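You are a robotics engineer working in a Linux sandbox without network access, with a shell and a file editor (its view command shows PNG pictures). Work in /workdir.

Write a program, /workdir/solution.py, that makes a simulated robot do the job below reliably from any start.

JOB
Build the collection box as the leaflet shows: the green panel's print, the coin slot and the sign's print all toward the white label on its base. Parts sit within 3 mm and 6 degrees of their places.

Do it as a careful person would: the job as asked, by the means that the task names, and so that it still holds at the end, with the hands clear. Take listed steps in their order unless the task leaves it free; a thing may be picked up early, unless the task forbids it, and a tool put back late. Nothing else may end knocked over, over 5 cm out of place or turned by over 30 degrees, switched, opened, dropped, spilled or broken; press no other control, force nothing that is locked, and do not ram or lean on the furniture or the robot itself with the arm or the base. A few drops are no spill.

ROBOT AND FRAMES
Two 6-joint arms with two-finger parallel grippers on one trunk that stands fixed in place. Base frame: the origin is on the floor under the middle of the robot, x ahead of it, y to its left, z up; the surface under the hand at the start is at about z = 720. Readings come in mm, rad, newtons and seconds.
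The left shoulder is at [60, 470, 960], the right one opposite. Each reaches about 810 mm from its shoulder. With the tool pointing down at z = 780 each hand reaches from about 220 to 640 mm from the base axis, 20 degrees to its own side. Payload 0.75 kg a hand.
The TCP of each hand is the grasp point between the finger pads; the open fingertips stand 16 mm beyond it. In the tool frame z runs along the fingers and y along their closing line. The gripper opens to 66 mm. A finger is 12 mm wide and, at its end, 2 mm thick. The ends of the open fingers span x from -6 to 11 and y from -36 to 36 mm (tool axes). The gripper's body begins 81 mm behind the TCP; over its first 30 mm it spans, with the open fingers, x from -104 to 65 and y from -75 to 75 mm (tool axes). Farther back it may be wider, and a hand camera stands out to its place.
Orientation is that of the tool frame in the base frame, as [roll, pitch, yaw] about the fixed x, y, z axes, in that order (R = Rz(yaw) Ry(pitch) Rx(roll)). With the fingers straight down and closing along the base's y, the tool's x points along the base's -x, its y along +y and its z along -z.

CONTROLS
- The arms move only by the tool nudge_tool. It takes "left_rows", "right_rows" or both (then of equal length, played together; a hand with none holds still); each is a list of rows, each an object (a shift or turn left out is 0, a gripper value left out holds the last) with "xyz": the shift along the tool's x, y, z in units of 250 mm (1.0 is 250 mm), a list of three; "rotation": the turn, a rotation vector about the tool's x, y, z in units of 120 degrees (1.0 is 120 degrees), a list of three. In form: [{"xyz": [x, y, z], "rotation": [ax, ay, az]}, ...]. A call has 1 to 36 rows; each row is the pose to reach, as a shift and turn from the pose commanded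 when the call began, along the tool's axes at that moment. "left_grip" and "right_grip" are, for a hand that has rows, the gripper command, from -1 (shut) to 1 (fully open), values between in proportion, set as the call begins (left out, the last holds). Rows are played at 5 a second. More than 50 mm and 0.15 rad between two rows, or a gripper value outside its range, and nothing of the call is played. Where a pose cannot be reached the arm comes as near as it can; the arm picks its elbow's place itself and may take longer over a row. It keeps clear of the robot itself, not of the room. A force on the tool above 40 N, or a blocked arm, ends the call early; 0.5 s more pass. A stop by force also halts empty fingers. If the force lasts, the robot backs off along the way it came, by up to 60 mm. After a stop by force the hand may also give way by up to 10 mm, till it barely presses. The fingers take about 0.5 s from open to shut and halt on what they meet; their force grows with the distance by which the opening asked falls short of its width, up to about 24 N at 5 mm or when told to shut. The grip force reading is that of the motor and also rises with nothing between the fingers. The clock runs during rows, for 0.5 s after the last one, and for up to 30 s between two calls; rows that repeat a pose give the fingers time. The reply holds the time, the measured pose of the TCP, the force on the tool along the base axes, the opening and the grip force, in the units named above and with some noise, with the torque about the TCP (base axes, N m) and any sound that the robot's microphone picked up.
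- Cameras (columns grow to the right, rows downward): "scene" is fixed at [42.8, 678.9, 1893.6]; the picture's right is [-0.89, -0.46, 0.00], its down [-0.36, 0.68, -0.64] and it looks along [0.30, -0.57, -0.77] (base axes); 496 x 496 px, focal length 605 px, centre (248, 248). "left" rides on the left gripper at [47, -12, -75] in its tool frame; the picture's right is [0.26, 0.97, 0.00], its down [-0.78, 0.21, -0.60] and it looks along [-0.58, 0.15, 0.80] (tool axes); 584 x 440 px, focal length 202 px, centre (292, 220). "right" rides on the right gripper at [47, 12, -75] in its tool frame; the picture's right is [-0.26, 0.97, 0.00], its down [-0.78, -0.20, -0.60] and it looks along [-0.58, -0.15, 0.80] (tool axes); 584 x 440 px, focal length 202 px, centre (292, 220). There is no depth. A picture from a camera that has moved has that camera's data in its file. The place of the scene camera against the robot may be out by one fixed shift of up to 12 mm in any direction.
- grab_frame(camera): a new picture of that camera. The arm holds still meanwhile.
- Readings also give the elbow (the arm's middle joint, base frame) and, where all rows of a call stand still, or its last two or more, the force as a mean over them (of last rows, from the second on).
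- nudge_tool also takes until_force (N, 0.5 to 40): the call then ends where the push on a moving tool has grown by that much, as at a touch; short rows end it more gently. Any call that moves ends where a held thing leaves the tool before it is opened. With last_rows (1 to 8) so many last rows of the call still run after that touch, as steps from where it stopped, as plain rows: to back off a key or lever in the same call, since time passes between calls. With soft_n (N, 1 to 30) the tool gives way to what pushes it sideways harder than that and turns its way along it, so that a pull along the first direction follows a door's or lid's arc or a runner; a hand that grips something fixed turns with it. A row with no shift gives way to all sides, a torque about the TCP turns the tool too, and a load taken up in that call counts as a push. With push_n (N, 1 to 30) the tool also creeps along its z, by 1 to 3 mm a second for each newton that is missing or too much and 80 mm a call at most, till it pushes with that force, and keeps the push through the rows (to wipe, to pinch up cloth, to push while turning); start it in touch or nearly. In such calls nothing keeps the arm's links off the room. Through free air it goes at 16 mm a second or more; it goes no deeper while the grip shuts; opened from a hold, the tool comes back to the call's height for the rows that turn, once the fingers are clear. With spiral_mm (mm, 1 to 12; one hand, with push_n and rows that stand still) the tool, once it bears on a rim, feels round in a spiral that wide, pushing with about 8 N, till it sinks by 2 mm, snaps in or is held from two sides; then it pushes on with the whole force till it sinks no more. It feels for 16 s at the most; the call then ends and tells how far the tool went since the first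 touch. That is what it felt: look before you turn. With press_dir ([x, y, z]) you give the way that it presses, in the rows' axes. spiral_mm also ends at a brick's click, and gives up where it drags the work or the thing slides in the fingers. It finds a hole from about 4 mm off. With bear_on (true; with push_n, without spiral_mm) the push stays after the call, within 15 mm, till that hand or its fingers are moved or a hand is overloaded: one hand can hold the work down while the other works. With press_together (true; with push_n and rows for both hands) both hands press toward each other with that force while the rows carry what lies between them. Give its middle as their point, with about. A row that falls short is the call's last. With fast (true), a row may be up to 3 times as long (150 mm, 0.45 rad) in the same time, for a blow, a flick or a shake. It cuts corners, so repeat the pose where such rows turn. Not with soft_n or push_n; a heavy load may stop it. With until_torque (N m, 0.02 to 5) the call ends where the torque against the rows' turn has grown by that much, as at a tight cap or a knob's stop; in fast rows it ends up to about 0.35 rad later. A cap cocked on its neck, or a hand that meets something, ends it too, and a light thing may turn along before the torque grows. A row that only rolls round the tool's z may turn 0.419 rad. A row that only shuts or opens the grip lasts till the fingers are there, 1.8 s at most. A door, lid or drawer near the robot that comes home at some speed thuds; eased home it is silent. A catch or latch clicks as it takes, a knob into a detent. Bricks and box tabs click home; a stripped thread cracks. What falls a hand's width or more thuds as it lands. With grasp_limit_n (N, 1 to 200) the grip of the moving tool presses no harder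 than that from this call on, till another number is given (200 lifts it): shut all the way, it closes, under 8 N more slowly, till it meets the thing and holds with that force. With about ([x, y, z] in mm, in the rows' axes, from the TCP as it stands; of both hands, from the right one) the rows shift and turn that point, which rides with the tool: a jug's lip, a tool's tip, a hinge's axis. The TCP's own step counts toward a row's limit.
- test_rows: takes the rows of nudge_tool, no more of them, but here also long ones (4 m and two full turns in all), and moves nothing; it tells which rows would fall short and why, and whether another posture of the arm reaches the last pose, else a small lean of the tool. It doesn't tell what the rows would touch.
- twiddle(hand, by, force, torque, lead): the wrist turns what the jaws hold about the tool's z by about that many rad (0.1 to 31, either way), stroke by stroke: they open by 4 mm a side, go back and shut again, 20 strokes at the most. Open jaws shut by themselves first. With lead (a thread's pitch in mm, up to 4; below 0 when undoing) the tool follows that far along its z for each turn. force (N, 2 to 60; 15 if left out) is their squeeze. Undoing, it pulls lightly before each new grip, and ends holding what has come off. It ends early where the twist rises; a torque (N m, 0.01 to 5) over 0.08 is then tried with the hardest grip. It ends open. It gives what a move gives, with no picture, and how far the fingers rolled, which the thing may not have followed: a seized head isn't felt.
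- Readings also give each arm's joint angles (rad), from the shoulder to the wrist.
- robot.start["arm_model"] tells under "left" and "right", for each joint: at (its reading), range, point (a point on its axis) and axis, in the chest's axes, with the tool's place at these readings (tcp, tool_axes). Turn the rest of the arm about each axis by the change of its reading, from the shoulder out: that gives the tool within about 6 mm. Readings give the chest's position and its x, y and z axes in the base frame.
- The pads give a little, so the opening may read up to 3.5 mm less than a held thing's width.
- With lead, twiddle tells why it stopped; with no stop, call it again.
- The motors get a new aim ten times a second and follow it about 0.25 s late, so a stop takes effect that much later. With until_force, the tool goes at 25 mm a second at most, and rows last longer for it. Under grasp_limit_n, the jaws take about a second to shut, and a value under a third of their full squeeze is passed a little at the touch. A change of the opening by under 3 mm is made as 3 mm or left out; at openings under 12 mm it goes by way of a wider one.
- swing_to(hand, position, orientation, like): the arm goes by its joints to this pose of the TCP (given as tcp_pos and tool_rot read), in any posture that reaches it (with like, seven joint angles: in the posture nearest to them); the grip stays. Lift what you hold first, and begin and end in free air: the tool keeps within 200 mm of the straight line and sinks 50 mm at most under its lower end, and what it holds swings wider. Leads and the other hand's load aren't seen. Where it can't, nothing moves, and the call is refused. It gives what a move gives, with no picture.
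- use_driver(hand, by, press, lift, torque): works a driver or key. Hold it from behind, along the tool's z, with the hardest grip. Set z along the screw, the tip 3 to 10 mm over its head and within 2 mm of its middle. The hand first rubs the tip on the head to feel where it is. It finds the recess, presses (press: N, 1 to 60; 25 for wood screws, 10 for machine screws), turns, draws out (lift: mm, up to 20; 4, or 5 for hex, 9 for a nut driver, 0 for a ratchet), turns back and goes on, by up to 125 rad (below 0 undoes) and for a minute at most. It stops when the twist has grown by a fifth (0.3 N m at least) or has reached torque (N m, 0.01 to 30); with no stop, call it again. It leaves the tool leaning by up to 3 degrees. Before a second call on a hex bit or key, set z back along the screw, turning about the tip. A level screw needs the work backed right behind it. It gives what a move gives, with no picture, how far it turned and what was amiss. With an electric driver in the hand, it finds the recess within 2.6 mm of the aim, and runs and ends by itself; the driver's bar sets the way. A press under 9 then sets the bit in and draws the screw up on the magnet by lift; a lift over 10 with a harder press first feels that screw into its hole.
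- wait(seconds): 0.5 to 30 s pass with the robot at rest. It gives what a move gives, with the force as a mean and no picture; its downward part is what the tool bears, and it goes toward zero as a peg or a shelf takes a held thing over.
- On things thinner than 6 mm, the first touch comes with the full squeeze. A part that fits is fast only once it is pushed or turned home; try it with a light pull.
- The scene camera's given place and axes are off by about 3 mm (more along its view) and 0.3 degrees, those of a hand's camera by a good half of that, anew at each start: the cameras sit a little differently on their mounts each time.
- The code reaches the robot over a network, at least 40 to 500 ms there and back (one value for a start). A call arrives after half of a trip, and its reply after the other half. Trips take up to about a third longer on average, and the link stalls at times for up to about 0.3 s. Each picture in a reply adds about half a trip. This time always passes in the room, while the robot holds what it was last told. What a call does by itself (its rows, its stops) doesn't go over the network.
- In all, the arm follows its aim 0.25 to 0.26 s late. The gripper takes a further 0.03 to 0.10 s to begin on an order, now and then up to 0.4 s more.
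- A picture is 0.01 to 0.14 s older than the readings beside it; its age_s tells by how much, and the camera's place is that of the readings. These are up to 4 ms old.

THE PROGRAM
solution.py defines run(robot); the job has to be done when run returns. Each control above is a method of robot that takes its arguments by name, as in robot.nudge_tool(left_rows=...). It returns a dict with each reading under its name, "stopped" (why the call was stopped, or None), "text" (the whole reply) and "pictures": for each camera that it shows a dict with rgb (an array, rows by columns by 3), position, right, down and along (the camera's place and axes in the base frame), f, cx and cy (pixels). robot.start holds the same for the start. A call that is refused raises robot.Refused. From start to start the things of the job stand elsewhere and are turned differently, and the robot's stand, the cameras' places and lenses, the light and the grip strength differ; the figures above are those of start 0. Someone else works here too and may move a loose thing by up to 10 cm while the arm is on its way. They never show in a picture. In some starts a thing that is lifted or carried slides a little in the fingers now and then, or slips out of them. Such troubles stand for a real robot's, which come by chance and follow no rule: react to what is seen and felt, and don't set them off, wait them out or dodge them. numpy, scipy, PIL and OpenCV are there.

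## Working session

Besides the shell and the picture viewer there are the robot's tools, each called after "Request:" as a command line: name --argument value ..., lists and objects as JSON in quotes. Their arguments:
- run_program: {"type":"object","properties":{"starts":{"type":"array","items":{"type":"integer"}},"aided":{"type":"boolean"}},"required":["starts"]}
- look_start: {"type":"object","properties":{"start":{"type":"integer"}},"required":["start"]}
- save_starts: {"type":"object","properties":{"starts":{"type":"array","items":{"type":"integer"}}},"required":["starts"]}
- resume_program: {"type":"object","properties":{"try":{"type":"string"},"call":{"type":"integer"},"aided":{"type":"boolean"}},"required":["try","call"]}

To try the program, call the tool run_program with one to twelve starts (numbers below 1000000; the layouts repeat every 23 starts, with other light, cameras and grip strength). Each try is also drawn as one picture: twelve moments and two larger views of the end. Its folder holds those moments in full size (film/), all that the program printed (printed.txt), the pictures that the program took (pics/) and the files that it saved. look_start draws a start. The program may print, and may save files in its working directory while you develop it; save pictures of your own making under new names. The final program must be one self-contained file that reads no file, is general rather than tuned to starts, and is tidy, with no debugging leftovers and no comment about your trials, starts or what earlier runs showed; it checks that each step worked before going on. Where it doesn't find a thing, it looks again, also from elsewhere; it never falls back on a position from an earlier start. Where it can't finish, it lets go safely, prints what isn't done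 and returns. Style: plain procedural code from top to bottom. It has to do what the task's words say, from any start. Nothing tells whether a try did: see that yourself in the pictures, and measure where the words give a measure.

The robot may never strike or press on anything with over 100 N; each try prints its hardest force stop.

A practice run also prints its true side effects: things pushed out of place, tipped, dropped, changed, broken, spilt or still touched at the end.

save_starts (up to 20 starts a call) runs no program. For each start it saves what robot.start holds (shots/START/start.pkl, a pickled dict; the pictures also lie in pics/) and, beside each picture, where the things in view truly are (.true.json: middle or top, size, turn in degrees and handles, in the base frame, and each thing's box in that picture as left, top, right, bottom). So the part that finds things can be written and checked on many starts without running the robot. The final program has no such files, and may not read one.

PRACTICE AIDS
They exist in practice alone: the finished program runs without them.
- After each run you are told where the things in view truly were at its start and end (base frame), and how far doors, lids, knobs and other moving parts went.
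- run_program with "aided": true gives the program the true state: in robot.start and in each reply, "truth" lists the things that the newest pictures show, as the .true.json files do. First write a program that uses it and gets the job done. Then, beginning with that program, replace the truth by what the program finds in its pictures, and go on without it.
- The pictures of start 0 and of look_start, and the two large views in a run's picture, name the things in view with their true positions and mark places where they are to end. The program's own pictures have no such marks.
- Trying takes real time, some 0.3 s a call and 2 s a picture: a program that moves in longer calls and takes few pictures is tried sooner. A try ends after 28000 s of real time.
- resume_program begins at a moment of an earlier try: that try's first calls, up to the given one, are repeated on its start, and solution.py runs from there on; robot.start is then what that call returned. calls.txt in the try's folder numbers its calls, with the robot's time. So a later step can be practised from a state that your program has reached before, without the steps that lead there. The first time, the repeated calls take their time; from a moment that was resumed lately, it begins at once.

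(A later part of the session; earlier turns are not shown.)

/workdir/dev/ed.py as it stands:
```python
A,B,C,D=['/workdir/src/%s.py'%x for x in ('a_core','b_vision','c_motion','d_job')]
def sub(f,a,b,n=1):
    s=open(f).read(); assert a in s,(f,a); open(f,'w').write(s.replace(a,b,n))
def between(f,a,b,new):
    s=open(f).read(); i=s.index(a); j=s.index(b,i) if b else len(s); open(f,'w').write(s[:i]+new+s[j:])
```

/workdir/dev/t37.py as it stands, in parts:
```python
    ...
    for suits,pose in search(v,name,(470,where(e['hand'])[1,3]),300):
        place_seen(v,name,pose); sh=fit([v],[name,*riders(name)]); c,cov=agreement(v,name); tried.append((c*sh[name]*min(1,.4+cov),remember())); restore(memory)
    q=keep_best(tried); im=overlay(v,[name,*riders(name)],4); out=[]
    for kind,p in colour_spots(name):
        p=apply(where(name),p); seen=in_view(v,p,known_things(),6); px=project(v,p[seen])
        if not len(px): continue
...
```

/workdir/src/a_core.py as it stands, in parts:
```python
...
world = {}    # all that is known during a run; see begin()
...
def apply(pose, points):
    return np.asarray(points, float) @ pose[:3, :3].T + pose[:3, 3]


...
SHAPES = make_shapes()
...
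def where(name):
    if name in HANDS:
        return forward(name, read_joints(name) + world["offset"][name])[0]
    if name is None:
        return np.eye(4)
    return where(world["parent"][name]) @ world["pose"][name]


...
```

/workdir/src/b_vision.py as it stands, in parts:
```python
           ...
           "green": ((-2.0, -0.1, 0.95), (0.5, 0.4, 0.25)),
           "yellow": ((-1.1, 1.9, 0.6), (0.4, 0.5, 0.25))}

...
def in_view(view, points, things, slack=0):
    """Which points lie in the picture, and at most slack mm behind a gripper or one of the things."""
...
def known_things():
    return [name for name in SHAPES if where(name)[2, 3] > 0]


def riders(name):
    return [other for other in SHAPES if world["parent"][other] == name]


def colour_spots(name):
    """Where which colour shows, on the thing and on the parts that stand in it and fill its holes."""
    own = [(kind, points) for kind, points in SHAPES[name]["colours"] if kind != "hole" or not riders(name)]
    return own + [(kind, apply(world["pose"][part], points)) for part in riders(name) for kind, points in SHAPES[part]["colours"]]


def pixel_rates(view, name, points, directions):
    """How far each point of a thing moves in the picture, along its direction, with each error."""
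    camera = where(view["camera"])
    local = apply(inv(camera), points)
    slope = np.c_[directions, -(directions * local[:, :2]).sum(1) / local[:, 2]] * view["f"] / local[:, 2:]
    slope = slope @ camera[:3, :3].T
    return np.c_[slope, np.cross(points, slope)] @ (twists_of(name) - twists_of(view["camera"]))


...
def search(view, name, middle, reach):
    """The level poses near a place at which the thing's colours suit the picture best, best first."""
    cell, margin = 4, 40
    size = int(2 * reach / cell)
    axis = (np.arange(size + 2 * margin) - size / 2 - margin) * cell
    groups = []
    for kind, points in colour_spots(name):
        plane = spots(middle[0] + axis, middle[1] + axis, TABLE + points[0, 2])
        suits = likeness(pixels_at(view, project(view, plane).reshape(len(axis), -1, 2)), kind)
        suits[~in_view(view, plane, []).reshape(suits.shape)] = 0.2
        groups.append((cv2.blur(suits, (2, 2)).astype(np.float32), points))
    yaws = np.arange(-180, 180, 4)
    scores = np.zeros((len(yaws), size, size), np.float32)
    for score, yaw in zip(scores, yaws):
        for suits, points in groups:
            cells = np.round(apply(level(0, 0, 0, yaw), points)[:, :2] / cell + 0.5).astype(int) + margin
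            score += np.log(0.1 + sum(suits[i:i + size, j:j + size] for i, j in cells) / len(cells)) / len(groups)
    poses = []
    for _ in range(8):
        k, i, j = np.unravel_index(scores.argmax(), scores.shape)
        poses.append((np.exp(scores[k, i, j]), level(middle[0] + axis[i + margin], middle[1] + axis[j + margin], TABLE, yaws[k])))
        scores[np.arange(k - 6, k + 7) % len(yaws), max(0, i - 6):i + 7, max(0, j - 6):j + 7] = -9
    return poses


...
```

Request:
run_program --starts '[104,108,200,205,206,208,210,212,213,215]' --aided true

```text
start 104: the program ran to its end; ended at 30 s after 15 calls; force stops 0; side effects: none; picture: runs/019_start104/film.png
truly, at the start (base frame, mm): collection box base middle [534.0, -26.0, 732.0], turned -97.0 degrees; grooved post middle [435.0, -224.0, 784.0], turned 82.0 degrees; grooved post middle [427.0, -283.0, 784.0], turned 172.0 degrees; grooved post middle [419.0, -343.0, 784.0], turned 82.0 degrees; grooved post middle [411.0, -402.0, 784.0], turned -8.0 degrees; front panel middle [529.0, -244.0, 775.0], turned -84.0 degrees; side pane middle [541.0, -367.0, 775.0], turned -84.0 degrees; back panel middle [619.0, -235.0, 775.0], turned -84.0 degrees; side pane middle [627.0, -359.0, 775.0], turned -84.0 degrees; slotted lid middle [515.0, 164.0, 738.0], turned -105.0 degrees; egg-shaped sign middle [380.0, 334.0, 776.0], turned -84.0 degrees; post block middle [423.0, -313.0, 733.0], turned -98.0 degrees; panel block middle [578.0, -301.0, 730.0], turned -84.0 degrees; cross arm middle [540.0, -550.0, 771.0], turned 0.0 degrees; branch stand middle [540.0, -550.0, 759.0], turned -90.0 degrees; candelabrum stem middle [470.0, -635.0, 772.0], turned -90.0 degrees
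truly, at the end (base frame, mm): collection box base middle [534.0, -26.0, 732.0], turned -97.0 degrees; grooved post middle [435.0, -224.0, 784.0], turned 82.0 degrees; grooved post middle [427.0, -283.0, 784.0], turned 172.0 degrees; grooved post middle [419.0, -343.0, 784.0], turned 82.0 degrees; grooved post middle [411.0, -402.0, 784.0], turned -8.0 degrees; front panel middle [529.0, -244.0, 775.0], turned -84.0 degrees; side pane middle [541.0, -367.0, 775.0], turned -84.0 degrees; back panel middle [619.0, -235.0, 775.0], turned -84.0 degrees; side pane middle [627.0, -359.0, 775.0], turned -84.0 degrees; slotted lid middle [515.0, 164.0, 738.0], turned -105.0 degrees; egg-shaped sign middle [380.0, 334.0, 776.0], turned -84.0 degrees; sign block middle [382.0, 334.0, 729.0], turned -84.0 degrees; post block middle [423.0, -313.0, 733.0], turned -98.0 degrees; panel block middle [578.0, -301.0, 730.0], turned -84.0 degrees; cross arm middle [540.0, -550.0, 771.0], turned 0.0 degrees; branch stand middle [540.0, -550.0, 759.0], turned -90.0 degrees
Not done: post 1, post 2, post 3, post 4, back panel, first pane, second pane, front panel, lid, sign

start 108: the program ran to its end; ended at 843 s after 485 calls; force stops 0; side effects: none; picture: runs/019_start108/film.png
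truly, at the start (base frame, mm): collection box base middle [519.0, -84.0, 732.0], turned -53.0 degrees; grooved post middle [417.0, -284.0, 784.0], turned 60.0 degrees; grooved post middle [387.0, -337.0, 784.0], turned 150.0 degrees; grooved post middle [357.0, -389.0, 784.0], turned 60.0 degrees; grooved post middle [328.0, -441.0, 784.0], turned -30.0 degrees; front panel middle [527.0, -277.0, 775.0], turned -95.0 degrees; side pane middle [517.0, -400.0, 775.0], turned -95.0 degrees; back panel middle [617.0, -285.0, 775.0], turned -95.0 degrees; side pane middle [602.0, -408.0, 775.0], turned -95.0 degrees; slotted lid middle [443.0, 130.0, 738.0], turned -60.0 degrees; egg-shaped sign middle [522.0, 294.0, 776.0], turned -116.0 degrees; post block middle [372.0, -363.0, 733.0], turned -120.0 degrees; panel block middle [565.0, -342.0, 730.0], turned -95.0 degrees; cross arm middle [540.0, -600.0, 771.0], turned 0.0 degrees; branch stand middle [540.0, -600.0, 759.0], turned -90.0 degrees; candelabrum stem middle [470.0, -685.0, 772.0], turned -90.0 degrees
truly, at the end (base frame, mm): collection box base middle [357.0, -63.0, 732.0], turned -75.0 degrees; grooved post middle [323.0, -122.0, 786.0], turned 16.0 degrees; grooved post middle [298.0, -29.0, 786.0], turned -75.0 degrees; grooved post middle [416.0, -97.0, 786.0], turned 105.0 degrees; grooved post middle [391.0, -4.0, 786.0], turned -165.0 degrees; side pane middle [343.0, -14.0, 793.0], turned 15.0 degrees; back panel middle [406.0, -49.0, 793.0], turned -75.0 degrees; side pane middle [370.0, -112.0, 793.0], turned 15.0 degrees; slotted lid middle [357.0, -63.0, 854.0], turned -75.0 degrees; egg-shaped sign middle [361.0, -62.0, 909.0], turned -75.0 degrees; post block middle [371.0, -365.0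, 733.0], turned -119.0 degrees; sign block middle [523.0, 294.0, 729.0], turned -116.0 degrees; panel block middle [562.0, -343.0, 730.0], turned -95.0 degrees; cross arm middle [540.0, -600.0, 771.0], turned 0.0 degrees
The collection box is built.

start 200: the program ran to its end; ended at 672 s after 466 calls; force stops 0; side effects: none; picture: runs/019_start200/film.png
truly, at the start (base frame, mm): collection box base middle [519.0, -84.0, 732.0], turned -53.0 degrees; grooved post middle [417.0, -284.0, 784.0], turned 60.0 degrees; grooved post middle [387.0, -337.0, 784.0], turned 150.0 degrees; grooved post middle [357.0, -389.0, 784.0], turned 60.0 degrees; grooved post middle [328.0, -441.0, 784.0], turned -30.0 degrees; front panel middle [527.0, -277.0, 775.0], turned -95.0 degrees; side pane middle [517.0, -400.0, 775.0], turned -95.0 degrees; back panel middle [617.0, -285.0, 775.0], turned -95.0 degrees; side pane middle [602.0, -408.0, 775.0], turned -95.0 degrees; slotted lid middle [443.0, 130.0, 738.0], turned -60.0 degrees; egg-shaped sign middle [522.0, 294.0, 776.0], turned -116.0 degrees; post block middle [372.0, -363.0, 733.0], turned -120.0 degrees; panel block middle [565.0, -342.0, 730.0], turned -95.0 degrees; cross arm middle [540.0, -600.0, 771.0], turned 0.0 degrees; branch stand middle [540.0, -600.0, 759.0], turned -90.0 degrees; candelabrum stem middle [470.0, -685.0, 772.0], turned -90.0 degrees
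truly, at the end (base frame, mm): collection box base middle [352.0, -91.0, 732.0], turned -77.0 degrees; grooved post middle [317.0, -149.0, 786.0], turned 13.0 degrees; grooved post middle [295.0, -55.0, 786.0], turned -77.0 degrees; grooved post middle [411.0, -126.0, 786.0], turned 103.0 degrees; front panel middle [303.0, -102.0, 793.0], turned -77.0 degrees; back panel middle [402.0, -79.0, 793.0], turned -76.0 degrees; side pane middle [364.0, -140.0, 793.0], turned 13.0 degrees; slotted lid middle [352.0, -90.0, 854.0], turned -77.0 degrees; egg-shaped sign middle [356.0, -90.0, 909.0], turned -77.0 degrees; post block middle [371.0, -363.0, 733.0], turned -120.0 degrees; sign block middle [526.0, 293.0, 729.0], turned -116.0 degrees; panel block middle [560.0, -343.0, 730.0], turned -95.0 degrees; cross arm middle [540.0, -600.0, 771.0], turned 0.0 degrees
The collection box is built.

start 205: the program ran to its end; ended at 33 s after 15 calls; force stops 0; side effects: none; picture: runs/019_start205/film.png
truly, at the start (base frame, mm): collection box base middle [472.0, 7.0, 732.0], turned -121.0 degrees; grooved post middle [372.0, -216.0, 784.0], turned 93.0 degrees; grooved post middle [375.0, -276.0, 784.0], turned -177.0 degrees; grooved post middle [377.0, -336.0, 784.0], turned 93.0 degrees; grooved post middle [380.0, -396.0, 784.0], turned 3.0 degrees; front panel middle [499.0, -270.0, 775.0], turned -85.0 degrees; side pane middle [509.0, -393.0, 775.0], turned -85.0 degrees; back panel middle [588.0, -262.0, 775.0], turned -85.0 degrees; side pane middle [595.0, -386.0, 775.0], turned -85.0 degrees; slotted lid middle [476.0, 208.0, 738.0], turned -95.0 degrees; egg-shaped sign middle [451.0, 374.0, 776.0], turned -117.0 degrees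; post block middle [376.0, -306.0, 733.0], turned -87.0 degrees; panel block middle [547.0, -328.0, 730.0], turned -85.0 degrees; cross arm middle [540.0, -550.0, 771.0], turned 0.0 degrees; branch stand middle [540.0, -550.0, 759.0], turned -90.0 degrees; candelabrum stem middle [470.0, -635.0, 772.0], turned -90.0 degrees
truly, at the end (base frame, mm): collection box base middle [472.0, 7.0, 732.0], turned -121.0 degrees; grooved post middle [372.0, -216.0, 784.0], turned 93.0 degrees; grooved post middle [375.0, -276.0, 784.0], turned -177.0 degrees; grooved post middle [377.0, -336.0, 784.0], turned 93.0 degrees; grooved post middle [380.0, -396.0, 784.0], turned 3.0 degrees; front panel middle [499.0, -270.0, 775.0], turned -85.0 degrees; side pane middle [509.0, -393.0, 775.0], turned -85.0 degrees; back panel middle [588.0, -262.0, 775.0], turned -85.0 degrees; side pane middle [595.0, -386.0, 775.0], turned -85.0 degrees; slotted lid middle [476.0, 208.0, 738.0], turned -95.0 degrees; egg-shaped sign middle [451.0, 374.0, 776.0], turned -117.0 degrees; post block middle [376.0, -306.0, 733.0], turned -87.0 degrees; sign block middle [453.0, 373.0, 729.0], turned -117.0 degrees; panel block middle [547.0, -328.0, 730.0], turned -85.0 degrees; cross arm middle [540.0, -550.0, 771.0], turned 0.0 degrees; branch stand middle [540.0, -550.0, 759.0], turned -90.0 degrees
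Not done: post 1, post 2, post 3, post 4, back panel, first pane, second pane, front panel, lid, sign

start 206: the program ran to its end; ended at 912 s after 491 calls; force stops 0; side effects: none; picture: runs/019_start206/film.png
truly, at the start (base frame, mm): collection box base middle [475.0, -14.0, 732.0], turned -107.0 degrees; grooved post middle [372.0, -205.0, 784.0], turned 108.0 degrees; grooved post middle [391.0, -262.0, 784.0], turned -162.0 degrees; grooved post middle [410.0, -319.0, 784.0], turned 108.0 degrees; grooved post middle [429.0, -376.0, 784.0], turned 18.0 degrees; front panel middle [512.0, -268.0, 775.0], turned -91.0 degrees; side pane middle [510.0, -392.0, 775.0], turned -91.0 degrees; back panel middle [602.0, -269.0, 775.0], turned -91.0 degrees; side pane middle [596.0, -393.0, 775.0], turned -91.0 degrees; slotted lid middle [559.0, 188.0, 738.0], turned -98.0 degrees; egg-shaped sign middle [599.0, 326.0, 776.0], turned -77.0 degrees; post block middle [400.0, -291.0, 733.0], turned -72.0 degrees; panel block middle [554.0, -331.0, 730.0], turned -91.0 degrees; cross arm middle [540.0, -550.0, 771.0], turned 0.0 degrees; branch stand middle [540.0, -550.0, 759.0], turned -90.0 degrees; candelabrum stem middle [470.0, -635.0, 772.0], turned -90.0 degrees
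truly, at the end (base frame, mm): collection box base middle [357.0, -50.0, 732.0], turned -90.0 degrees; grooved post middle [309.0, -98.0, 786.0], turned 0.0 degrees; grooved post middle [405.0, -98.0, 786.0], turned 90.0 degrees; grooved post middle [309.0, -2.0, 786.0], turned -90.0 degrees; front panel middle [306.0, -49.0, 793.0], turned -90.0 degrees; back panel middle [407.0, -50.0, 793.0], turned -90.0 degrees; side pane middle [356.0, -100.0, 793.0], turned 0.0 degrees; slotted lid middle [356.0, -49.0, 854.0], turned -90.0 degrees; egg-shaped sign middle [360.0, -49.0, 909.0], turned -90.0 degrees; post block middle [399.0, -293.0, 733.0], turned -72.0 degrees; panel block middle [552.0, -331.0, 730.0], turned -91.0 degrees; cross arm middle [540.0, -550.0, 771.0], turned 0.0 degrees; sign block middle [600.0, 326.0, 729.0], turned -77.0 degrees; branch stand middle [540.0, -550.0, 759.0], turned -90.0 degrees; candelabrum stem middle [470.0, -635.0, 772.0], turned -90.0 degrees
The collection box is built.

start 208: the program ran to its end; ended at 820 s after 568 calls; force stops 0; side effects: none; picture: runs/019_start208/film.png
truly, at the start (base frame, mm): collection box base middle [510.0, -88.0, 732.0], turned -50.0 degrees; grooved post middle [355.0, -241.0, 784.0], turned 90.0 degrees; grooved post middle [355.0, -301.0, 784.0], turned 180.0 degrees; grooved post middle [355.0, -361.0, 784.0], turned 90.0 degrees; grooved post middle [355.0, -421.0, 784.0], turned 0.0 degrees; front panel middle [496.0, -318.0, 775.0], turned -81.0 degrees; side pane middle [517.0, -440.0, 775.0], turned -80.0 degrees; back panel middle [585.0, -303.0, 775.0], turned -81.0 degrees; side pane middle [601.0, -426.0, 775.0], turned -81.0 degrees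; slotted lid middle [487.0, 124.0, 738.0], turned -74.0 degrees; egg-shaped sign middle [442.0, 301.0, 776.0], turned -58.0 degrees; post block middle [355.0, -331.0, 733.0], turned -90.0 degrees; sign block middle [444.0, 303.0, 729.0], turned -58.0 degrees; panel block middle [549.0, -372.0, 730.0], turned -81.0 degrees; cross arm middle [540.0, -600.0, 771.0], turned 0.0 degrees
truly, at the end (base frame, mm): collection box base middle [353.0, -55.0, 732.0], turned -74.0 degrees; grooved post middle [321.0, -114.0, 786.0], turned 16.0 degrees; grooved post middle [294.0, -22.0, 786.0], turned -74.0 degrees; grooved post middle [413.0, -88.0, 786.0], turned 106.0 degrees; front panel middle [305.0, -69.0, 793.0], turned -74.0 degrees; back panel middle [402.0, -41.0, 793.0], turned -74.0 degrees; side pane middle [367.0, -104.0, 793.0], turned 16.0 degrees; slotted lid middle [353.0, -55.0, 854.0], turned -74.0 degrees; egg-shaped sign middle [357.0, -54.0, 909.0], turned -74.0 degrees; post block middle [353.0, -333.0, 733.0], turned -90.0 degrees; panel block middle [544.0, -373.0, 730.0], turned -80.0 degrees; cross arm middle [540.0, -600.0, 771.0], turned 0.0 degrees
The collection box is built.

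start 210: the program ran to its end; ended at 740 s after 445 calls; force stops 0; side effects: none; picture: runs/019_start210/film.png
truly, at the start (base frame, mm): collection box base middle [450.0, -66.0, 732.0], turned -69.0 degrees; grooved post middle [359.0, -291.0, 784.0], turned 88.0 degrees; grooved post middle [357.0, -351.0, 784.0], turned 178.0 degrees; grooved post middle [355.0, -411.0, 784.0], turned 88.0 degrees; grooved post middle [353.0, -471.0, 784.0], turned -2.0 degrees; front panel middle [463.0, -269.0, 775.0], turned -97.0 degrees; side pane middle [449.0, -392.0, 775.0], turned -96.0 degrees; back panel middle [552.0, -279.0, 775.0], turned -97.0 degrees; side pane middle [534.0, -402.0, 775.0], turned -97.0 degrees; slotted lid middle [370.0, 130.0, 738.0], turned -71.0 degrees; egg-shaped sign middle [500.0, 319.0, 776.0], turned -79.0 degrees; post block middle [356.0, -381.0, 733.0], turned -92.0 degrees; panel block middle [499.0, -335.0, 730.0], turned -97.0 degrees; cross arm middle [490.0, -600.0, 771.0], turned 0.0 degrees; branch stand middle [490.0, -600.0, 759.0], turned -90.0 degrees; candelabrum stem middle [420.0, -685.0, 772.0], turned -90.0 degrees
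truly, at the end (base frame, mm): collection box base middle [343.0, -67.0, 732.0], turned -92.0 degrees; grooved post middle [294.0, -113.0, 786.0], turned -2.0 degrees; grooved post middle [390.0, -117.0, 786.0], turned 88.0 degrees; grooved post middle [297.0, -17.0, 786.0], turned -92.0 degrees; grooved post middle [393.0, -20.0, 786.0], turned 178.0 degrees; front panel middle [293.0, -65.0, 793.0], turned -92.0 degrees; side pane middle [345.0, -16.0, 793.0], turned -2.0 degrees; back panel middle [394.0, -69.0, 793.0], turned -92.0 degrees; side pane middle [342.0, -117.0, 793.0], turned -2.0 degrees; slotted lid middle [344.0, -67.0, 854.0], turned -92.0 degrees; egg-shaped sign middle [351.0, -67.0, 909.0], turned -92.0 degrees; post block middle [358.0, -382.0, 733.0], turned -93.0 degrees; panel block middle [496.0, -335.0, 730.0], turned -97.0 degrees; sign block middle [502.0, 320.0, 729.0], turned -79.0 degrees; cross arm middle [490.0, -600.0, 771.0], turned 0.0 degrees; branch stand middle [490.0, -600.0, 759.0], turned -90.0 degrees
The collection box is built.

start 212: the program ran to its end; ended at 916 s after 474 calls; force stops 0; side effects: none; picture: runs/019_start212/film.png
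truly, at the start (base frame, mm): collection box base middle [449.0, -89.0, 732.0], turned -104.0 degrees; grooved post middle [323.0, -239.0, 784.0], turned 107.0 degrees; grooved post middle [341.0, -297.0, 784.0], turned -163.0 degrees; grooved post middle [358.0, -354.0, 784.0], turned 107.0 degrees; grooved post middle [376.0, -411.0, 784.0], turned 17.0 degrees; front panel middle [481.0, -311.0, 775.0], turned -90.0 degrees; side pane middle [482.0, -435.0, 775.0], turned -90.0 degrees; back panel middle [571.0, -310.0, 775.0], turned -90.0 degrees; side pane middle [568.0, -434.0, 775.0], turned -90.0 degrees; slotted lid middle [459.0, 133.0, 738.0], turned -114.0 degrees; egg-shaped sign middle [514.0, 317.0, 776.0], turned -50.0 degrees; post block middle [349.0, -325.0, 733.0], turned -73.0 degrees; panel block middle [524.0, -372.0, 730.0], turned -90.0 degrees; cross arm middle [490.0, -600.0, 771.0], turned 0.0 degrees; branch stand middle [490.0, -600.0, 759.0], turned -90.0 degrees; rooster cart leaflet middle [721.0, -270.0, 853.0], turned 90.0 degrees
truly, at the end (base frame, mm): collection box base middle [343.0, -57.0, 732.0], turned -93.0 degrees; grooved post middle [293.0, -102.0, 786.0], turned -3.0 degrees; grooved post middle [389.0, -108.0, 786.0], turned 87.0 degrees; front panel middle [293.0, -54.0, 793.0], turned -93.0 degrees; side pane middle [341.0, -107.0, 793.0], turned -3.0 degrees; slotted lid middle [343.0, -56.0, 854.0], turned -93.0 degrees; egg-shaped sign middle [350.0, -57.0, 909.0], turned -93.0 degrees; post block middle [352.0, -324.0, 733.0], turned -73.0 degrees; sign block middle [514.0, 318.0, 729.0], turned -50.0 degrees; panel block middle [523.0, -373.0, 730.0], turned -90.0 degrees; cross arm middle [490.0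, -600.0, 771.0], turned 0.0 degrees; branch stand middle [490.0, -600.0, 759.0], turned -90.0 degrees; collection box leaflet middle [708.0, 192.0, 853.0], turned -90.0 degrees
The collection box is built.

start 213: the program ran to its end; ended at 707 s after 462 calls; force stops 0; side effects: none; picture: runs/019_start213/film.png
truly, at the start (base frame, mm): collection box base middle [493.0, -11.0, 732.0], turned -110.0 degrees; grooved post middle [385.0, -235.0, 784.0], turned 112.0 degrees; grooved post middle [408.0, -291.0, 784.0], turned -158.0 degrees; grooved post middle [430.0, -346.0, 784.0], turned 112.0 degrees; grooved post middle [453.0, -402.0, 784.0], turned 22.0 degrees; front panel middle [528.0, -269.0, 775.0], turned -89.0 degrees; side pane middle [529.0, -393.0, 775.0], turned -89.0 degrees; back panel middle [618.0, -268.0, 775.0], turned -89.0 degrees; side pane middle [615.0, -392.0, 775.0], turned -89.0 degrees; slotted lid middle [514.0, 193.0, 738.0], turned -90.0 degrees; egg-shaped sign middle [407.0, 369.0, 776.0], turned -65.0 degrees; post block middle [419.0, -319.0, 733.0], turned -68.0 degrees; panel block middle [571.0, -331.0, 730.0], turned -89.0 degrees; cross arm middle [540.0, -550.0, 771.0], turned 0.0 degrees; branch stand middle [540.0, -550.0, 759.0], turned -90.0 degrees; candelabrum stem middle [470.0, -635.0, 772.0], turned -90.0 degrees
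truly, at the end (base frame, mm): collection box base middle [357.0, -41.0, 732.0], turned -91.0 degrees; grooved post middle [405.0, -89.0, 786.0], turned 89.0 degrees; front panel middle [307.0, -40.0, 793.0], turned -90.0 degrees; back panel middle [408.0, -41.0, 793.0], turned -91.0 degrees; side pane middle [357.0, -91.0, 793.0], turned -1.0 degrees; slotted lid middle [357.0, -40.0, 854.0], turned -90.0 degrees; egg-shaped sign middle [364.0, -40.0, 909.0], turned -90.0 degrees; post block middle [417.0, -320.0, 733.0], turned -68.0 degrees; sign block middle [409.0, 369.0, 729.0], turned -65.0 degrees; panel block middle [570.0, -331.0, 730.0], turned -89.0 degrees; cross arm middle [540.0, -550.0, 771.0], turned 0.0 degrees; branch stand middle [540.0, -550.0, 759.0], turned -90.0 degrees; candelabrum stem middle [470.0, -635.0, 772.0], turned -90.0 degrees
The collection box is built.

start 215: the program ran to its end; ended at 915 s after 595 calls; force stops 0; side effects: none; picture: runs/019_start215/film.png
truly, at the start (base frame, mm): collection box base middle [479.0, -28.0, 732.0], turned -110.0 degrees; grooved post middle [389.0, -247.0, 784.0], turned 97.0 degrees; grooved post middle [396.0, -306.0, 784.0], turned -173.0 degrees; grooved post middle [404.0, -366.0, 784.0], turned 97.0 degrees; grooved post middle [411.0, -425.0, 784.0], turned 7.0 degrees; front panel middle [520.0, -234.0, 775.0], turned -89.0 degrees; side pane middle [522.0, -358.0, 775.0], turned -89.0 degrees; back panel middle [610.0, -233.0, 775.0], turned -89.0 degrees; side pane middle [608.0, -357.0, 775.0], turned -89.0 degrees; slotted lid middle [468.0, 158.0, 738.0], turned -82.0 degrees; egg-shaped sign middle [494.0, 342.0, 776.0], turned -111.0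 degrees; post block middle [400.0, -336.0, 733.0], turned -83.0 degrees; cross arm middle [540.0, -550.0, 771.0], turned 0.0 degrees; panel block middle [564.0, -296.0, 730.0], turned -89.0 degrees; branch stand middle [540.0, -550.0, 759.0], turned -90.0 degrees; candelabrum stem middle [470.0, -635.0, 772.0], turned -90.0 degrees
truly, at the end (base frame, mm): collection box base middle [354.0, -53.0, 732.0], turned -93.0 degrees; grooved post middle [304.0, -98.0, 786.0], turned -3.0 degrees; grooved post middle [400.0, -103.0, 786.0], turned 87.0 degrees; grooved post middle [309.0, -2.0, 786.0], turned -93.0 degrees; front panel middle [304.0, -50.0, 793.0], turned -93.0 degrees; back panel middle [405.0, -56.0, 793.0], turned -93.0 degrees; side pane middle [351.0, -103.0, 793.0], turned -3.0 degrees; slotted lid middle [354.0, -52.0, 854.0], turned -93.0 degrees; egg-shaped sign middle [358.0, -52.0, 909.0], turned -93.0 degrees; post block middle [396.0, -339.0, 733.0], turned -83.0 degrees; sign block middle [496.0, 341.0, 729.0], turned -111.0 degrees; panel block middle [562.0, -296.0, 730.0], turned -89.0 degrees; cross arm middle [540.0, -550.0, 771.0], turned 0.0 degrees; branch stand middle [540.0, -550.0, 759.0], turned -90.0 degrees; candelabrum stem middle [470.0, -635.0, 772.0], turned -90.0 degrees
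The collection box is built.
```

```bash
cd /workdir; python3 dev/sm.py 019; cat runs/019_start104/trace.txt; cat runs/019_start205/trace.txt; grep -h " left " runs/019*/trace.txt | awk '{print $4}' | sort -n | head -20 | tr '\n' ' '
```

```text
019_start104 NO-base@3 NO-signblock@3 NO-base@5 NO-signblock@5 NO-signblock@7 NO-signblock@9 NO-signblock@11 NO-signblock@13 END@15
019_start108 NO-signblock@3 NO-panelblock@8 drag-r drag-r | p1@52 !slid 9/2@64 h.. | p2@95 h.. | p3@137 h.. | p4@177 h.. | back@214 h... | first@259 !slid 11/1@278 h... | second@303 h... pr0.80 | front@349 h... | lid@388 h.... pr0.22 | sign@437 h... END@485
019_start200 NO-signblock@3 NO-panelblock@8 drag-r | p1@34 h.. | p2@77 h.. | p3@113 h.. | p4@157 h.. | back@196 !slid 3/2@210 h... | first@236 h... | second@279 !slid 7/1@305 h.. !slid 1/6@318. pr0.79 | front@328 h... | lid@368 h... pr0.26 | sign@421 h... END@466
019_start205 NO-signblock@3 NO-signblock@5 NO-signblock@7 NO-signblock@9 NO-signblock@11 NO-signblock@13 END@15
019_start206 NO-signblock@3 NO-panelblock@8 drag-r | p1@37 h.. | p2@78 h.. | p3@125 h.. | p4@164 h.. h.. | back@221 h... | first@265 !slid 6/1@282 h.... | second@307 h... pr0.85 | front@353 h.... | lid@398 h... pr0.23 | sign@443 !slid 4/2@469 h... END@491
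019_start208 NO-base@3 NO-base@5 drag-r drag-r | p1@60 h.. | p2@104 !slid 6/1@116 h.. | p3@146 !slid 5/1@165 h.. | p4@190 h.. h.. h.. h... | back@286 h... | first@333 h... | second@378 !slid 9/2@402 h... pr0.79 | front@426 h... | lid@467 h.... pr0.23 | sign@514 h.... END@568
019_start210 NO-signblock@3 drag-r | p1@28 h.. | p2@67 h.. | p3@113 h.. | p4@150 h.. | back@189 !slid 7/0@204 h... | first@233 !slid 8/1@251 h... | second@275 !slid 5/1@292 h... pr0.85 | front@319 !slid 3/0@338 h... | lid@360 h... pr0.24 | sign@401 h... END@445
019_start212 NO-signblock@3 drag-r refound-base@18 drag-r | p1@41 h.. | p2@83 h.. | p3@124 h.. | p4@166 h.. | back@207 h... | first@249 h... | second@292 h... pr0.88 | front@340 h... | lid@383 h... pr0.19 | sign@430 h... END@474
019_start213 drag-l | p1@34 h.. | p2@71 h.. | p3@114 h.. | p4@156 !slid 5/1@171 h.. | back@194 h... | first@243 h... | second@284 h... pr0.89 | front@335 h... | lid@379 !slid 5/1@395 h... pr0.23 | sign@424 h... END@462
019_start215 NO-signblock@3 NO-signblock@5 NO-signblock@7 NO-signblock@9 NO-signblock@11 refound-signblock@13 refound-postblock@16 refound-panelblock@16 drag-r | p1@41 h.. | p2@82 h.. | p3@122 h.. | p4@170 h.. h.. h.. h... | back@271 h... | first@315 !slid 3/1@333 h... | second@355 h... pr0.87 | front@408 h... !nothome@451 | front@452 h... | lid@502 h... pr0.23 | sign@548 h.... END@595
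  3     4 detect base False 
  3     4 detect lid True [ 528.12  149.37  720.     -0.     -0.   -111.  ]
  3     4 detect sign block False 
  5     9 detect base False 
  5     9 detect sign block False 
  7    13 detect base True [ 525.99  -33.77  720.01    0.      0.   -101.59]
  7    13 detect sign block False 
  7    13 fit l 0.93 base=0.93(0.3)
  9    18 detect sign block False 
  9    18 fit l 0.91 base=0.91(9.9)
 11    22 detect sign block False 
 11    22 fit l 0.92 base=0.92(12.4)
 13    26 detect sign block False 
 13    26 fit l 0.92 base=0.92(2.7)
 15    30 END cpu 7.21 {'left': array([ 1.1,  0.3, -0.6, -0.7,  2.2,  4. ]), 'right': array([-0., -0.,  0., -0., -0., -0.])}
  3     3 detect base True [ 468.6    -7.48  720.      0.      0.   -123.8 ]
  3     3 detect lid True [485.62 200.09 719.97  -0.     0.   -98.62]
  3     3 detect sign block False 
  3     3 fit l 0.93 base=0.93(0.1)
  5     9 detect sign block False 
  5     9 fit l 0.93 base=0.93(12.4)
  7    13 detect sign block False 
  7    13 fit l 0.95 base=0.95(1.3)
  9    18 detect sign block False 
  9    18 fit l 0.89 base=0.89(0.8)
 11    24 detect sign block False 
 11    24 fit l 0.89 base=0.89(1.3)
 13    28 detect sign block False 
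 13    28 fit l 0.95 base=0.95(1.1)
 15    32 END cpu 5.68 {'left': array([ 0.4, -0.1, -0. ,  0.9, -0.3,  2.7]), 'right': array([-0., -0.,  0.,  0.,  0., -0.])}
left 0.72 0.74 0.76 0.77 0.77 0.77 0.78 0.80 0.81 0.81 0.82 0.82 0.82 0.82 0.82 0.83 0.83 0.83 0.83 
```

```bash
cd /workdir/dev && export OMP_NUM_THREADS=1; python3 t36.py sign_block 019_start104 019_start205 019_start215 | cut -c1-120 | tr -s ' '; python3 t37.py sign_block 019_start104:3 019_start104:5 019_start104:9 019_start104:13 019_start205:3 019_start205:5 019_start205:9 019_start205:13 019_start215:5 019_start215:9 019_start215:11 019_start215:13
```

```text
019 104 3 true [380. 334.] | [ 0.32 1. 0.9 0.85 0.94 0. 408.72 328.82 86.21] | next [ 0.31 412.53 330.
019 104 5 true [380. 334.] | [ 0.37 0. 0.88 0.96 0.95 0. 388.37 334.39 -88.39] | next [ 0.36 386.75 334.
019 104 7 true [380. 334.] | [ 0.32 0. 0.81 0.91 0.87 0. 415.43 339.09 87.77] | next [ 0.31 414.56 338.
019 104 9 true [380. 334.] | [ 0.21 6. 0.36 0.45 0.46 0.96 735.92 290.76 122.26] | next [ 0.17 697.57 344.
019 104 11 true [380. 334.] | [ 0.27 0. 0.58 0.7 0.97 0. 394.19 301.37 -91.97] | next [ 0.27 393.9 301
019 104 13 true [380. 334.] | [ 0.28 0. 0.83 0.82 0.84 0. 388.43 327.63 93.1 ] | next [ 0.27 359.26 333
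019 205 3 true [451. 374.] | [ 0.38 4. 0.44 0.62 0.62 0.75 490.34 370.62 -144.68] | next [ 0.35 
019 205 5 true [451. 374.] | [ 0.34 0. 0.89 0.86 1. 0. 466.55 370.64 59. ] | next [ 0.34 467.44 3
019 205 7 true [451. 374.] | [ 0.37 1. 0.91 0.96 0.96 0. 461.51 377.47 -118.14] | next [ 0.37 
019 205 9 true [451. 374.] | [ 0.33 3. 0.87 0.82 1. 0. 458.02 370.57 61.95] | next [ 0.32 457.64 3
019 205 11 true [451. 374.] | [ 0.26 2. 0.56 0.46 0.56 1. 665.27 107.75 94.41] | next [ 0.25 665.24 118
019 205 13 true [451. 374.] | [ 0.37 1. 0.87 0.94 1. 0. 462.35 365.22 -119. ] | next [ 0.36 4
019 215 3 true [495. 341.] | [ 0.36 1. 0.88 0.95 0.95 0. 503.74 353.03 67.74] | next [ 0.34 498.85 3
019 215 5 true [495. 341.] | [ 0.34 0. 0.81 0.87 0.97 0. 512.54 348.06 -112.43] | next [ 0.34 51
019 215 7 true [495. 341.] | [ 0.35 6. 0.9 0.96 0.92 0. 510.61 354.5 -110.89] | next [ 0.34 51
019 215 9 true [495. 341.] | [ 0.35 0. 0.77 0.89 0.98 0. 508.46 346.79 -111.32] | next [ 0.35 50
019 215 11 true [495. 341.] | [ 0.22 6. 0.31 0.53 0.42 1. 668.24 144.52 131.29] | next [ 0.21 400.32 -
019 215 13 true [495. 341.] | [ 0.87 0. 0.75 0.88 0.98 1. 512.03 350.88 69.23] | next [ 0.86 512.53 
019_start104:3 0.34 shade 0.96 n6 [-1.73  0.63 -0.03] | table 0.91 n22 [-0.1   0.02  0.  ]
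019_start104:5 0.34 shade 0.96 n8 [-1.74  0.72 -0.01] | table 0.94 n20 [-0.11  0.02  0.  ]
019_start104:9 0.16 shade 0.35 n5 [-1.33  0.75  0.05] | table 0.78 n17 [-0.24  0.1   0.02] | yellow 0.28 n4 [-1.    0.92  0.2 ]
019_start104:13 0.29 shade 0.73 n5 [-2.06  0.85  0.01] | table 0.94 n23 [-0.03  0.03  0.  ]
019_start205:3 0.35 shade 0.99 n8 [-1.51  0.64 -0.03] | table 0.95 n22 [-0.18  0.06 -0.  ]
019_start205:5 0.36 shade 1.00 n8 [-1.69  0.73 -0.01] | table 1.00 n23 [-0.24  0.06 -0.  ]
019_start205:9 0.35 shade 0.99 n7 [-1.5   0.68 -0.03] | table 1.00 n15 [-0.    0.02 -0.  ]
019_start205:13 0.35 shade 1.00 n5 [-1.5   0.75  0.  ] | table 1.00 n22 [-0.03  0.05 -0.  ]
019_start215:5 0.31 shade 0.99 n5 [-1.53  0.75  0.03] | table 0.96 n22 [-0.1   0.08  0.  ]
019_start215:9 0.30 shade 1.00 n5 [-1.56  0.74  0.  ] | table 0.95 n23 [-0.14  0.06  0.  ]
019_start215:11 0.15 shade 0.25 n5 [-1.67  1.24  0.19] | table 0.90 n19 [-0.31  0.09  0.  ] | yellow 0.20 n4 [-1.69  1.46  0.17]
019_start215:13 0.74 shade 0.98 n5 [-1.66  0.82  0.02] | table 0.98 n18 [-0.24  0.08  0.  ] | yellow 0.98 n4 [-0.83  1.81  0.58]
```

View /workdir/dev/m.png

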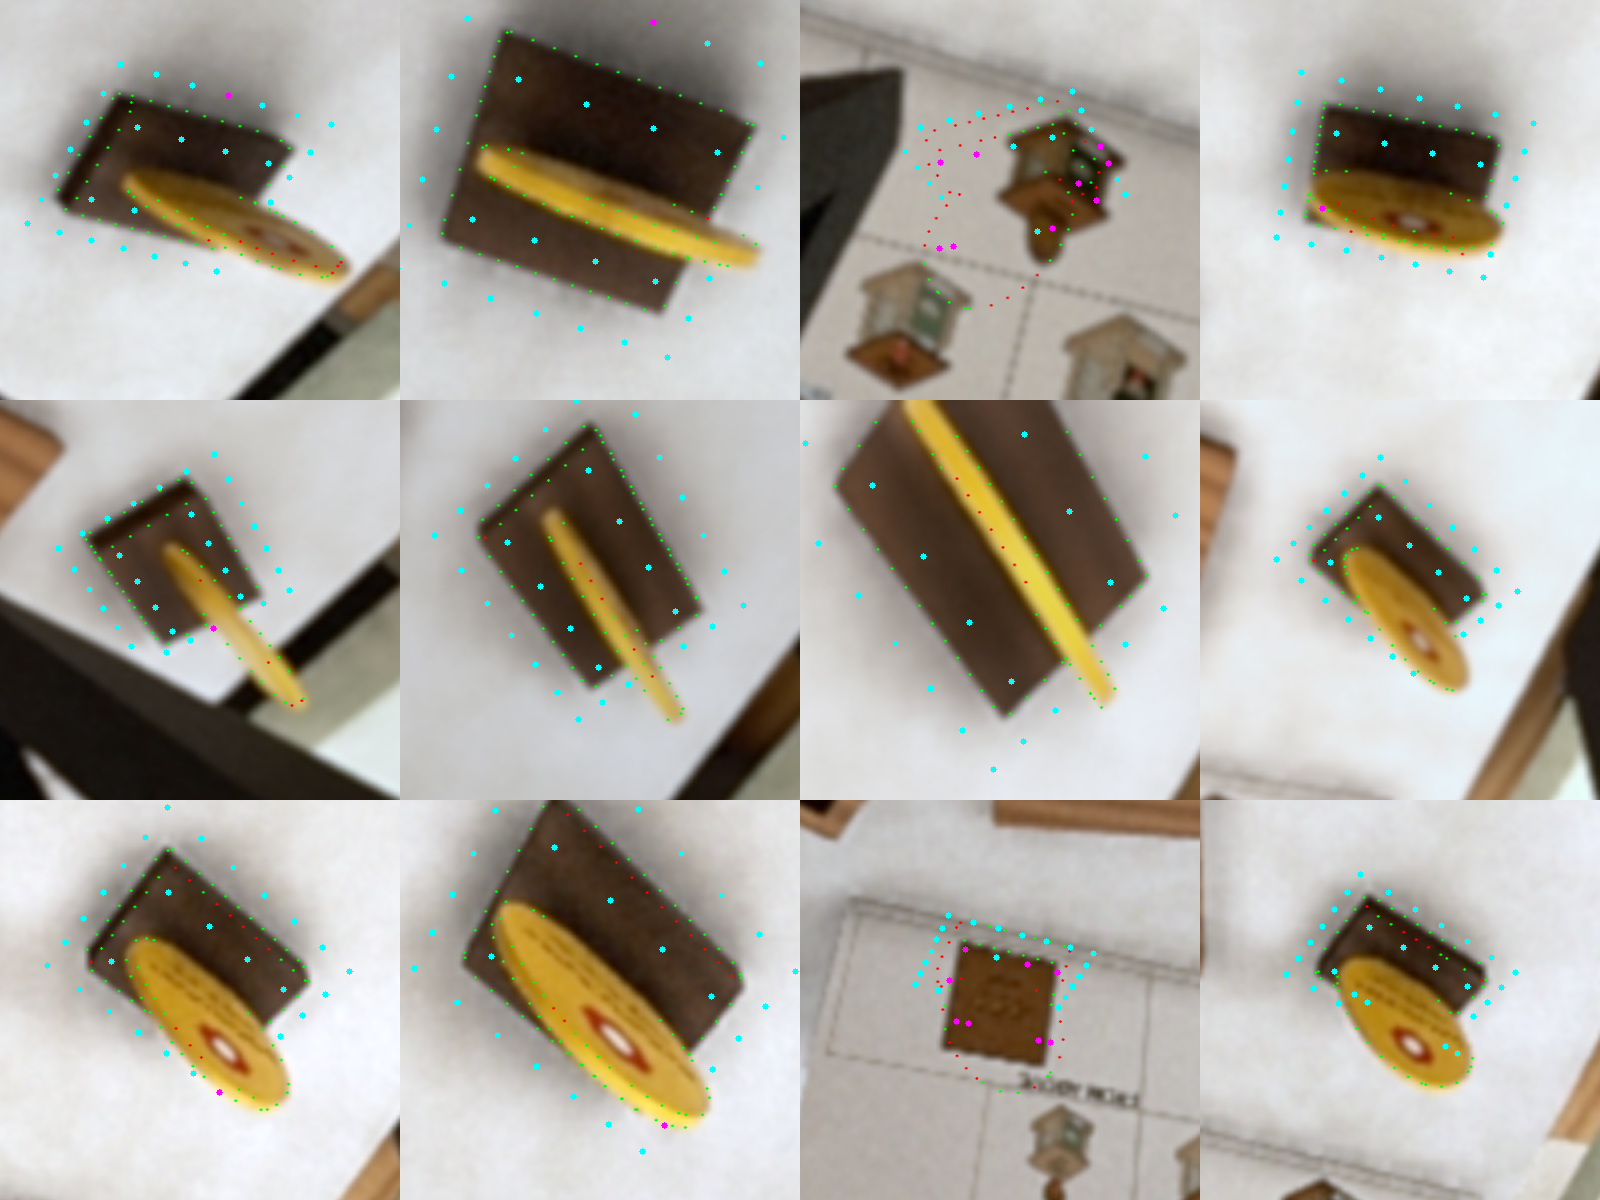

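```bash
cd /workdir/dev && python3 - <<'EOF'
from ed import *
between(B,'def colour_spots','def pixel_rates','''def colour_spots(name):
    """Where which colour shows on the thing, and on which of the parts that stand in it and fill its holes."""
    own = [(kind, points, None) for kind, points in SHAPES[name]["colours"] if kind != "hole" or not riders(name)]
    return own + [(kind, apply(world["pose"][part], points), part) for part in riders(name) for kind, points in SHAPES[part]["colours"]]


''')
sub(B,'''    for kind, points in colour_spots(name):
        plane''','''    for kind, points, _ in colour_spots(name):
        plane''')
sub(B,'''    for kind, points in colour_spots(name):
        points = apply(where(name), points)
        seen = in_view(view, points, known_things(), 6)
        cover = min(cover, in_view(view, points, []).mean(), seen.sum() / 2)
''','''    for kind, points, part in colour_spots(name):
        points = apply(where(name), points)
        cover = min(cover, in_view(view, points, []).mean())
        seen = in_view(view, points, [other for other in known_things() if other != part], 6)
''')
sub(B,'"yellow": ((-1.1, 1.9, 0.6), (0.4, 0.5, 0.25))','"yellow": ((-0.85, 1.75, 0.55), (0.5, 0.5, 0.2))')
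s=open('t37.py').read().replace("for kind,p in colour_spots(name):","for kind,p,part in colour_spots(name):").replace("in_view(v,p,known_things(),6)","in_view(v,p,[o for o in known_things() if o!=part],6)").replace("c*sh[name]","c*sh['all']"); open('t37.py','w').write(s)
EOF
export OMP_NUM_THREADS=1; python3 t37.py sign_block 019_start104:3 019_start104:5 019_start104:9 019_start104:13 019_start205:3 019_start205:5 019_start205:9 019_start205:13 019_start215:5 019_start215:9 019_start215:11 019_start215:13 016_start22:6 018_start206:10 018_start206:2 018_start200:2
(python3 t36.py sign_block 016 018 > a.txt 2>&1 &  python3 t36.py sign_block 017 019 > b.txt 2>&1; wait); cat a.txt b.txt | tr -d '[]|' | awk '{d=sqrt(($5-$13)^2+($6-$14)^2); printf "%s:%s:%s q=%s cov=%s %s\n",$1,$2,$3,$7,$12,(d<60?"ok":"WRONG")}' | paste - - - - | column -t
```

```text
019_start104:3 0.66 shade 0.96 n6 [-1.73  0.6  -0.02] | table 0.92 n22 [-0.08  0.02  0.  ] | yellow 0.47 n4 [-0.94  1.26  0.34]
019_start104:5 0.90 shade 0.97 n8 [-1.73  0.72 -0.01] | table 0.94 n20 [-0.11  0.02  0.  ] | yellow 0.89 n4 [-0.84  1.56  0.49]
019_start104:9 0.20 shade 0.36 n5 [-1.27  0.71  0.04] | table 0.77 n17 [-0.25  0.1   0.02] | yellow 0.25 n4 [-1.    0.93  0.2 ]
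019_start104:13 0.67 shade 0.73 n5 [-2.08  0.85  0.01] | table 0.94 n23 [-0.03  0.03  0.  ] | yellow 0.74 n4 [-1.48  1.92  0.56]
019_start205:3 0.76 shade 0.99 n8 [-1.5   0.64 -0.03] | table 0.93 n22 [-0.18  0.06 -0.  ] | yellow 0.53 n4 [-0.49  1.13  0.34]
019_start205:5 0.73 shade 1.00 n8 [-1.7   0.73 -0.01] | table 1.00 n23 [-0.24  0.06 -0.  ] | yellow 0.61 n4 [-0.61  1.24  0.39]
019_start205:9 0.81 shade 0.99 n7 [-1.5   0.68 -0.03] | table 1.00 n15 [-0.    0.02 -0.  ] | yellow 0.98 n4 [-0.5   1.57  0.59]
019_start205:13 0.84 shade 1.00 n5 [-1.5   0.75  0.  ] | table 1.00 n22 [-0.03  0.05 -0.  ] | yellow 0.71 n4 [-0.75  1.48  0.4 ]
019_start215:5 0.80 shade 0.99 n5 [-1.53  0.76  0.03] | table 0.95 n22 [-0.1   0.07  0.  ] | yellow 0.84 n4 [-0.67  1.63  0.5 ]
019_start215:9 0.85 shade 1.00 n5 [-1.57  0.77  0.01] | table 0.95 n23 [-0.14  0.06  0.  ] | yellow 0.91 n4 [-0.6   1.47  0.43]
019_start215:11 0.30 shade 0.91 n6 [-2.1   0.97  0.02] | table 0.55 n22 [-0.65  0.08  0.01] | yellow 0.12 n4 [-0.95  0.95  0.13]
019_start215:13 0.87 shade 0.98 n5 [-1.66  0.81  0.01] | table 0.98 n18 [-0.24  0.08 -0.  ] | yellow 1.00 n4 [-0.85  1.84  0.59]
016_start22:6 0.28 shade 0.96 n8 [-1.54  0.65 -0.01] | table 0.81 n23 [-0.36  0.05  0.01] | yellow 0.04 n4 [-1.45  1.06  0.08]
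018_start206:10 0.37 shade 0.88 n8 [-1.48  0.82  0.03] | table 0.81 n23 [-0.21  0.08  0.01] | yellow 0.12 n4 [-2.18  2.1   0.46]
018_start206:2 0.43 shade 0.89 n6 [-1.35  1.13  0.11] | table 0.95 n20 [-0.17  0.07  0.01] | yellow 0.24 n4 [-1.28  1.27  0.14]
018_start200:2 0.42 shade 0.46 n3 [-0.85  0.38  0.01] | table 0.99 n9 [-0.14  0.06  0.  ] | yellow 0.59 n2 [-1.46  1.44  0.3 ]bash: column: command not found
```

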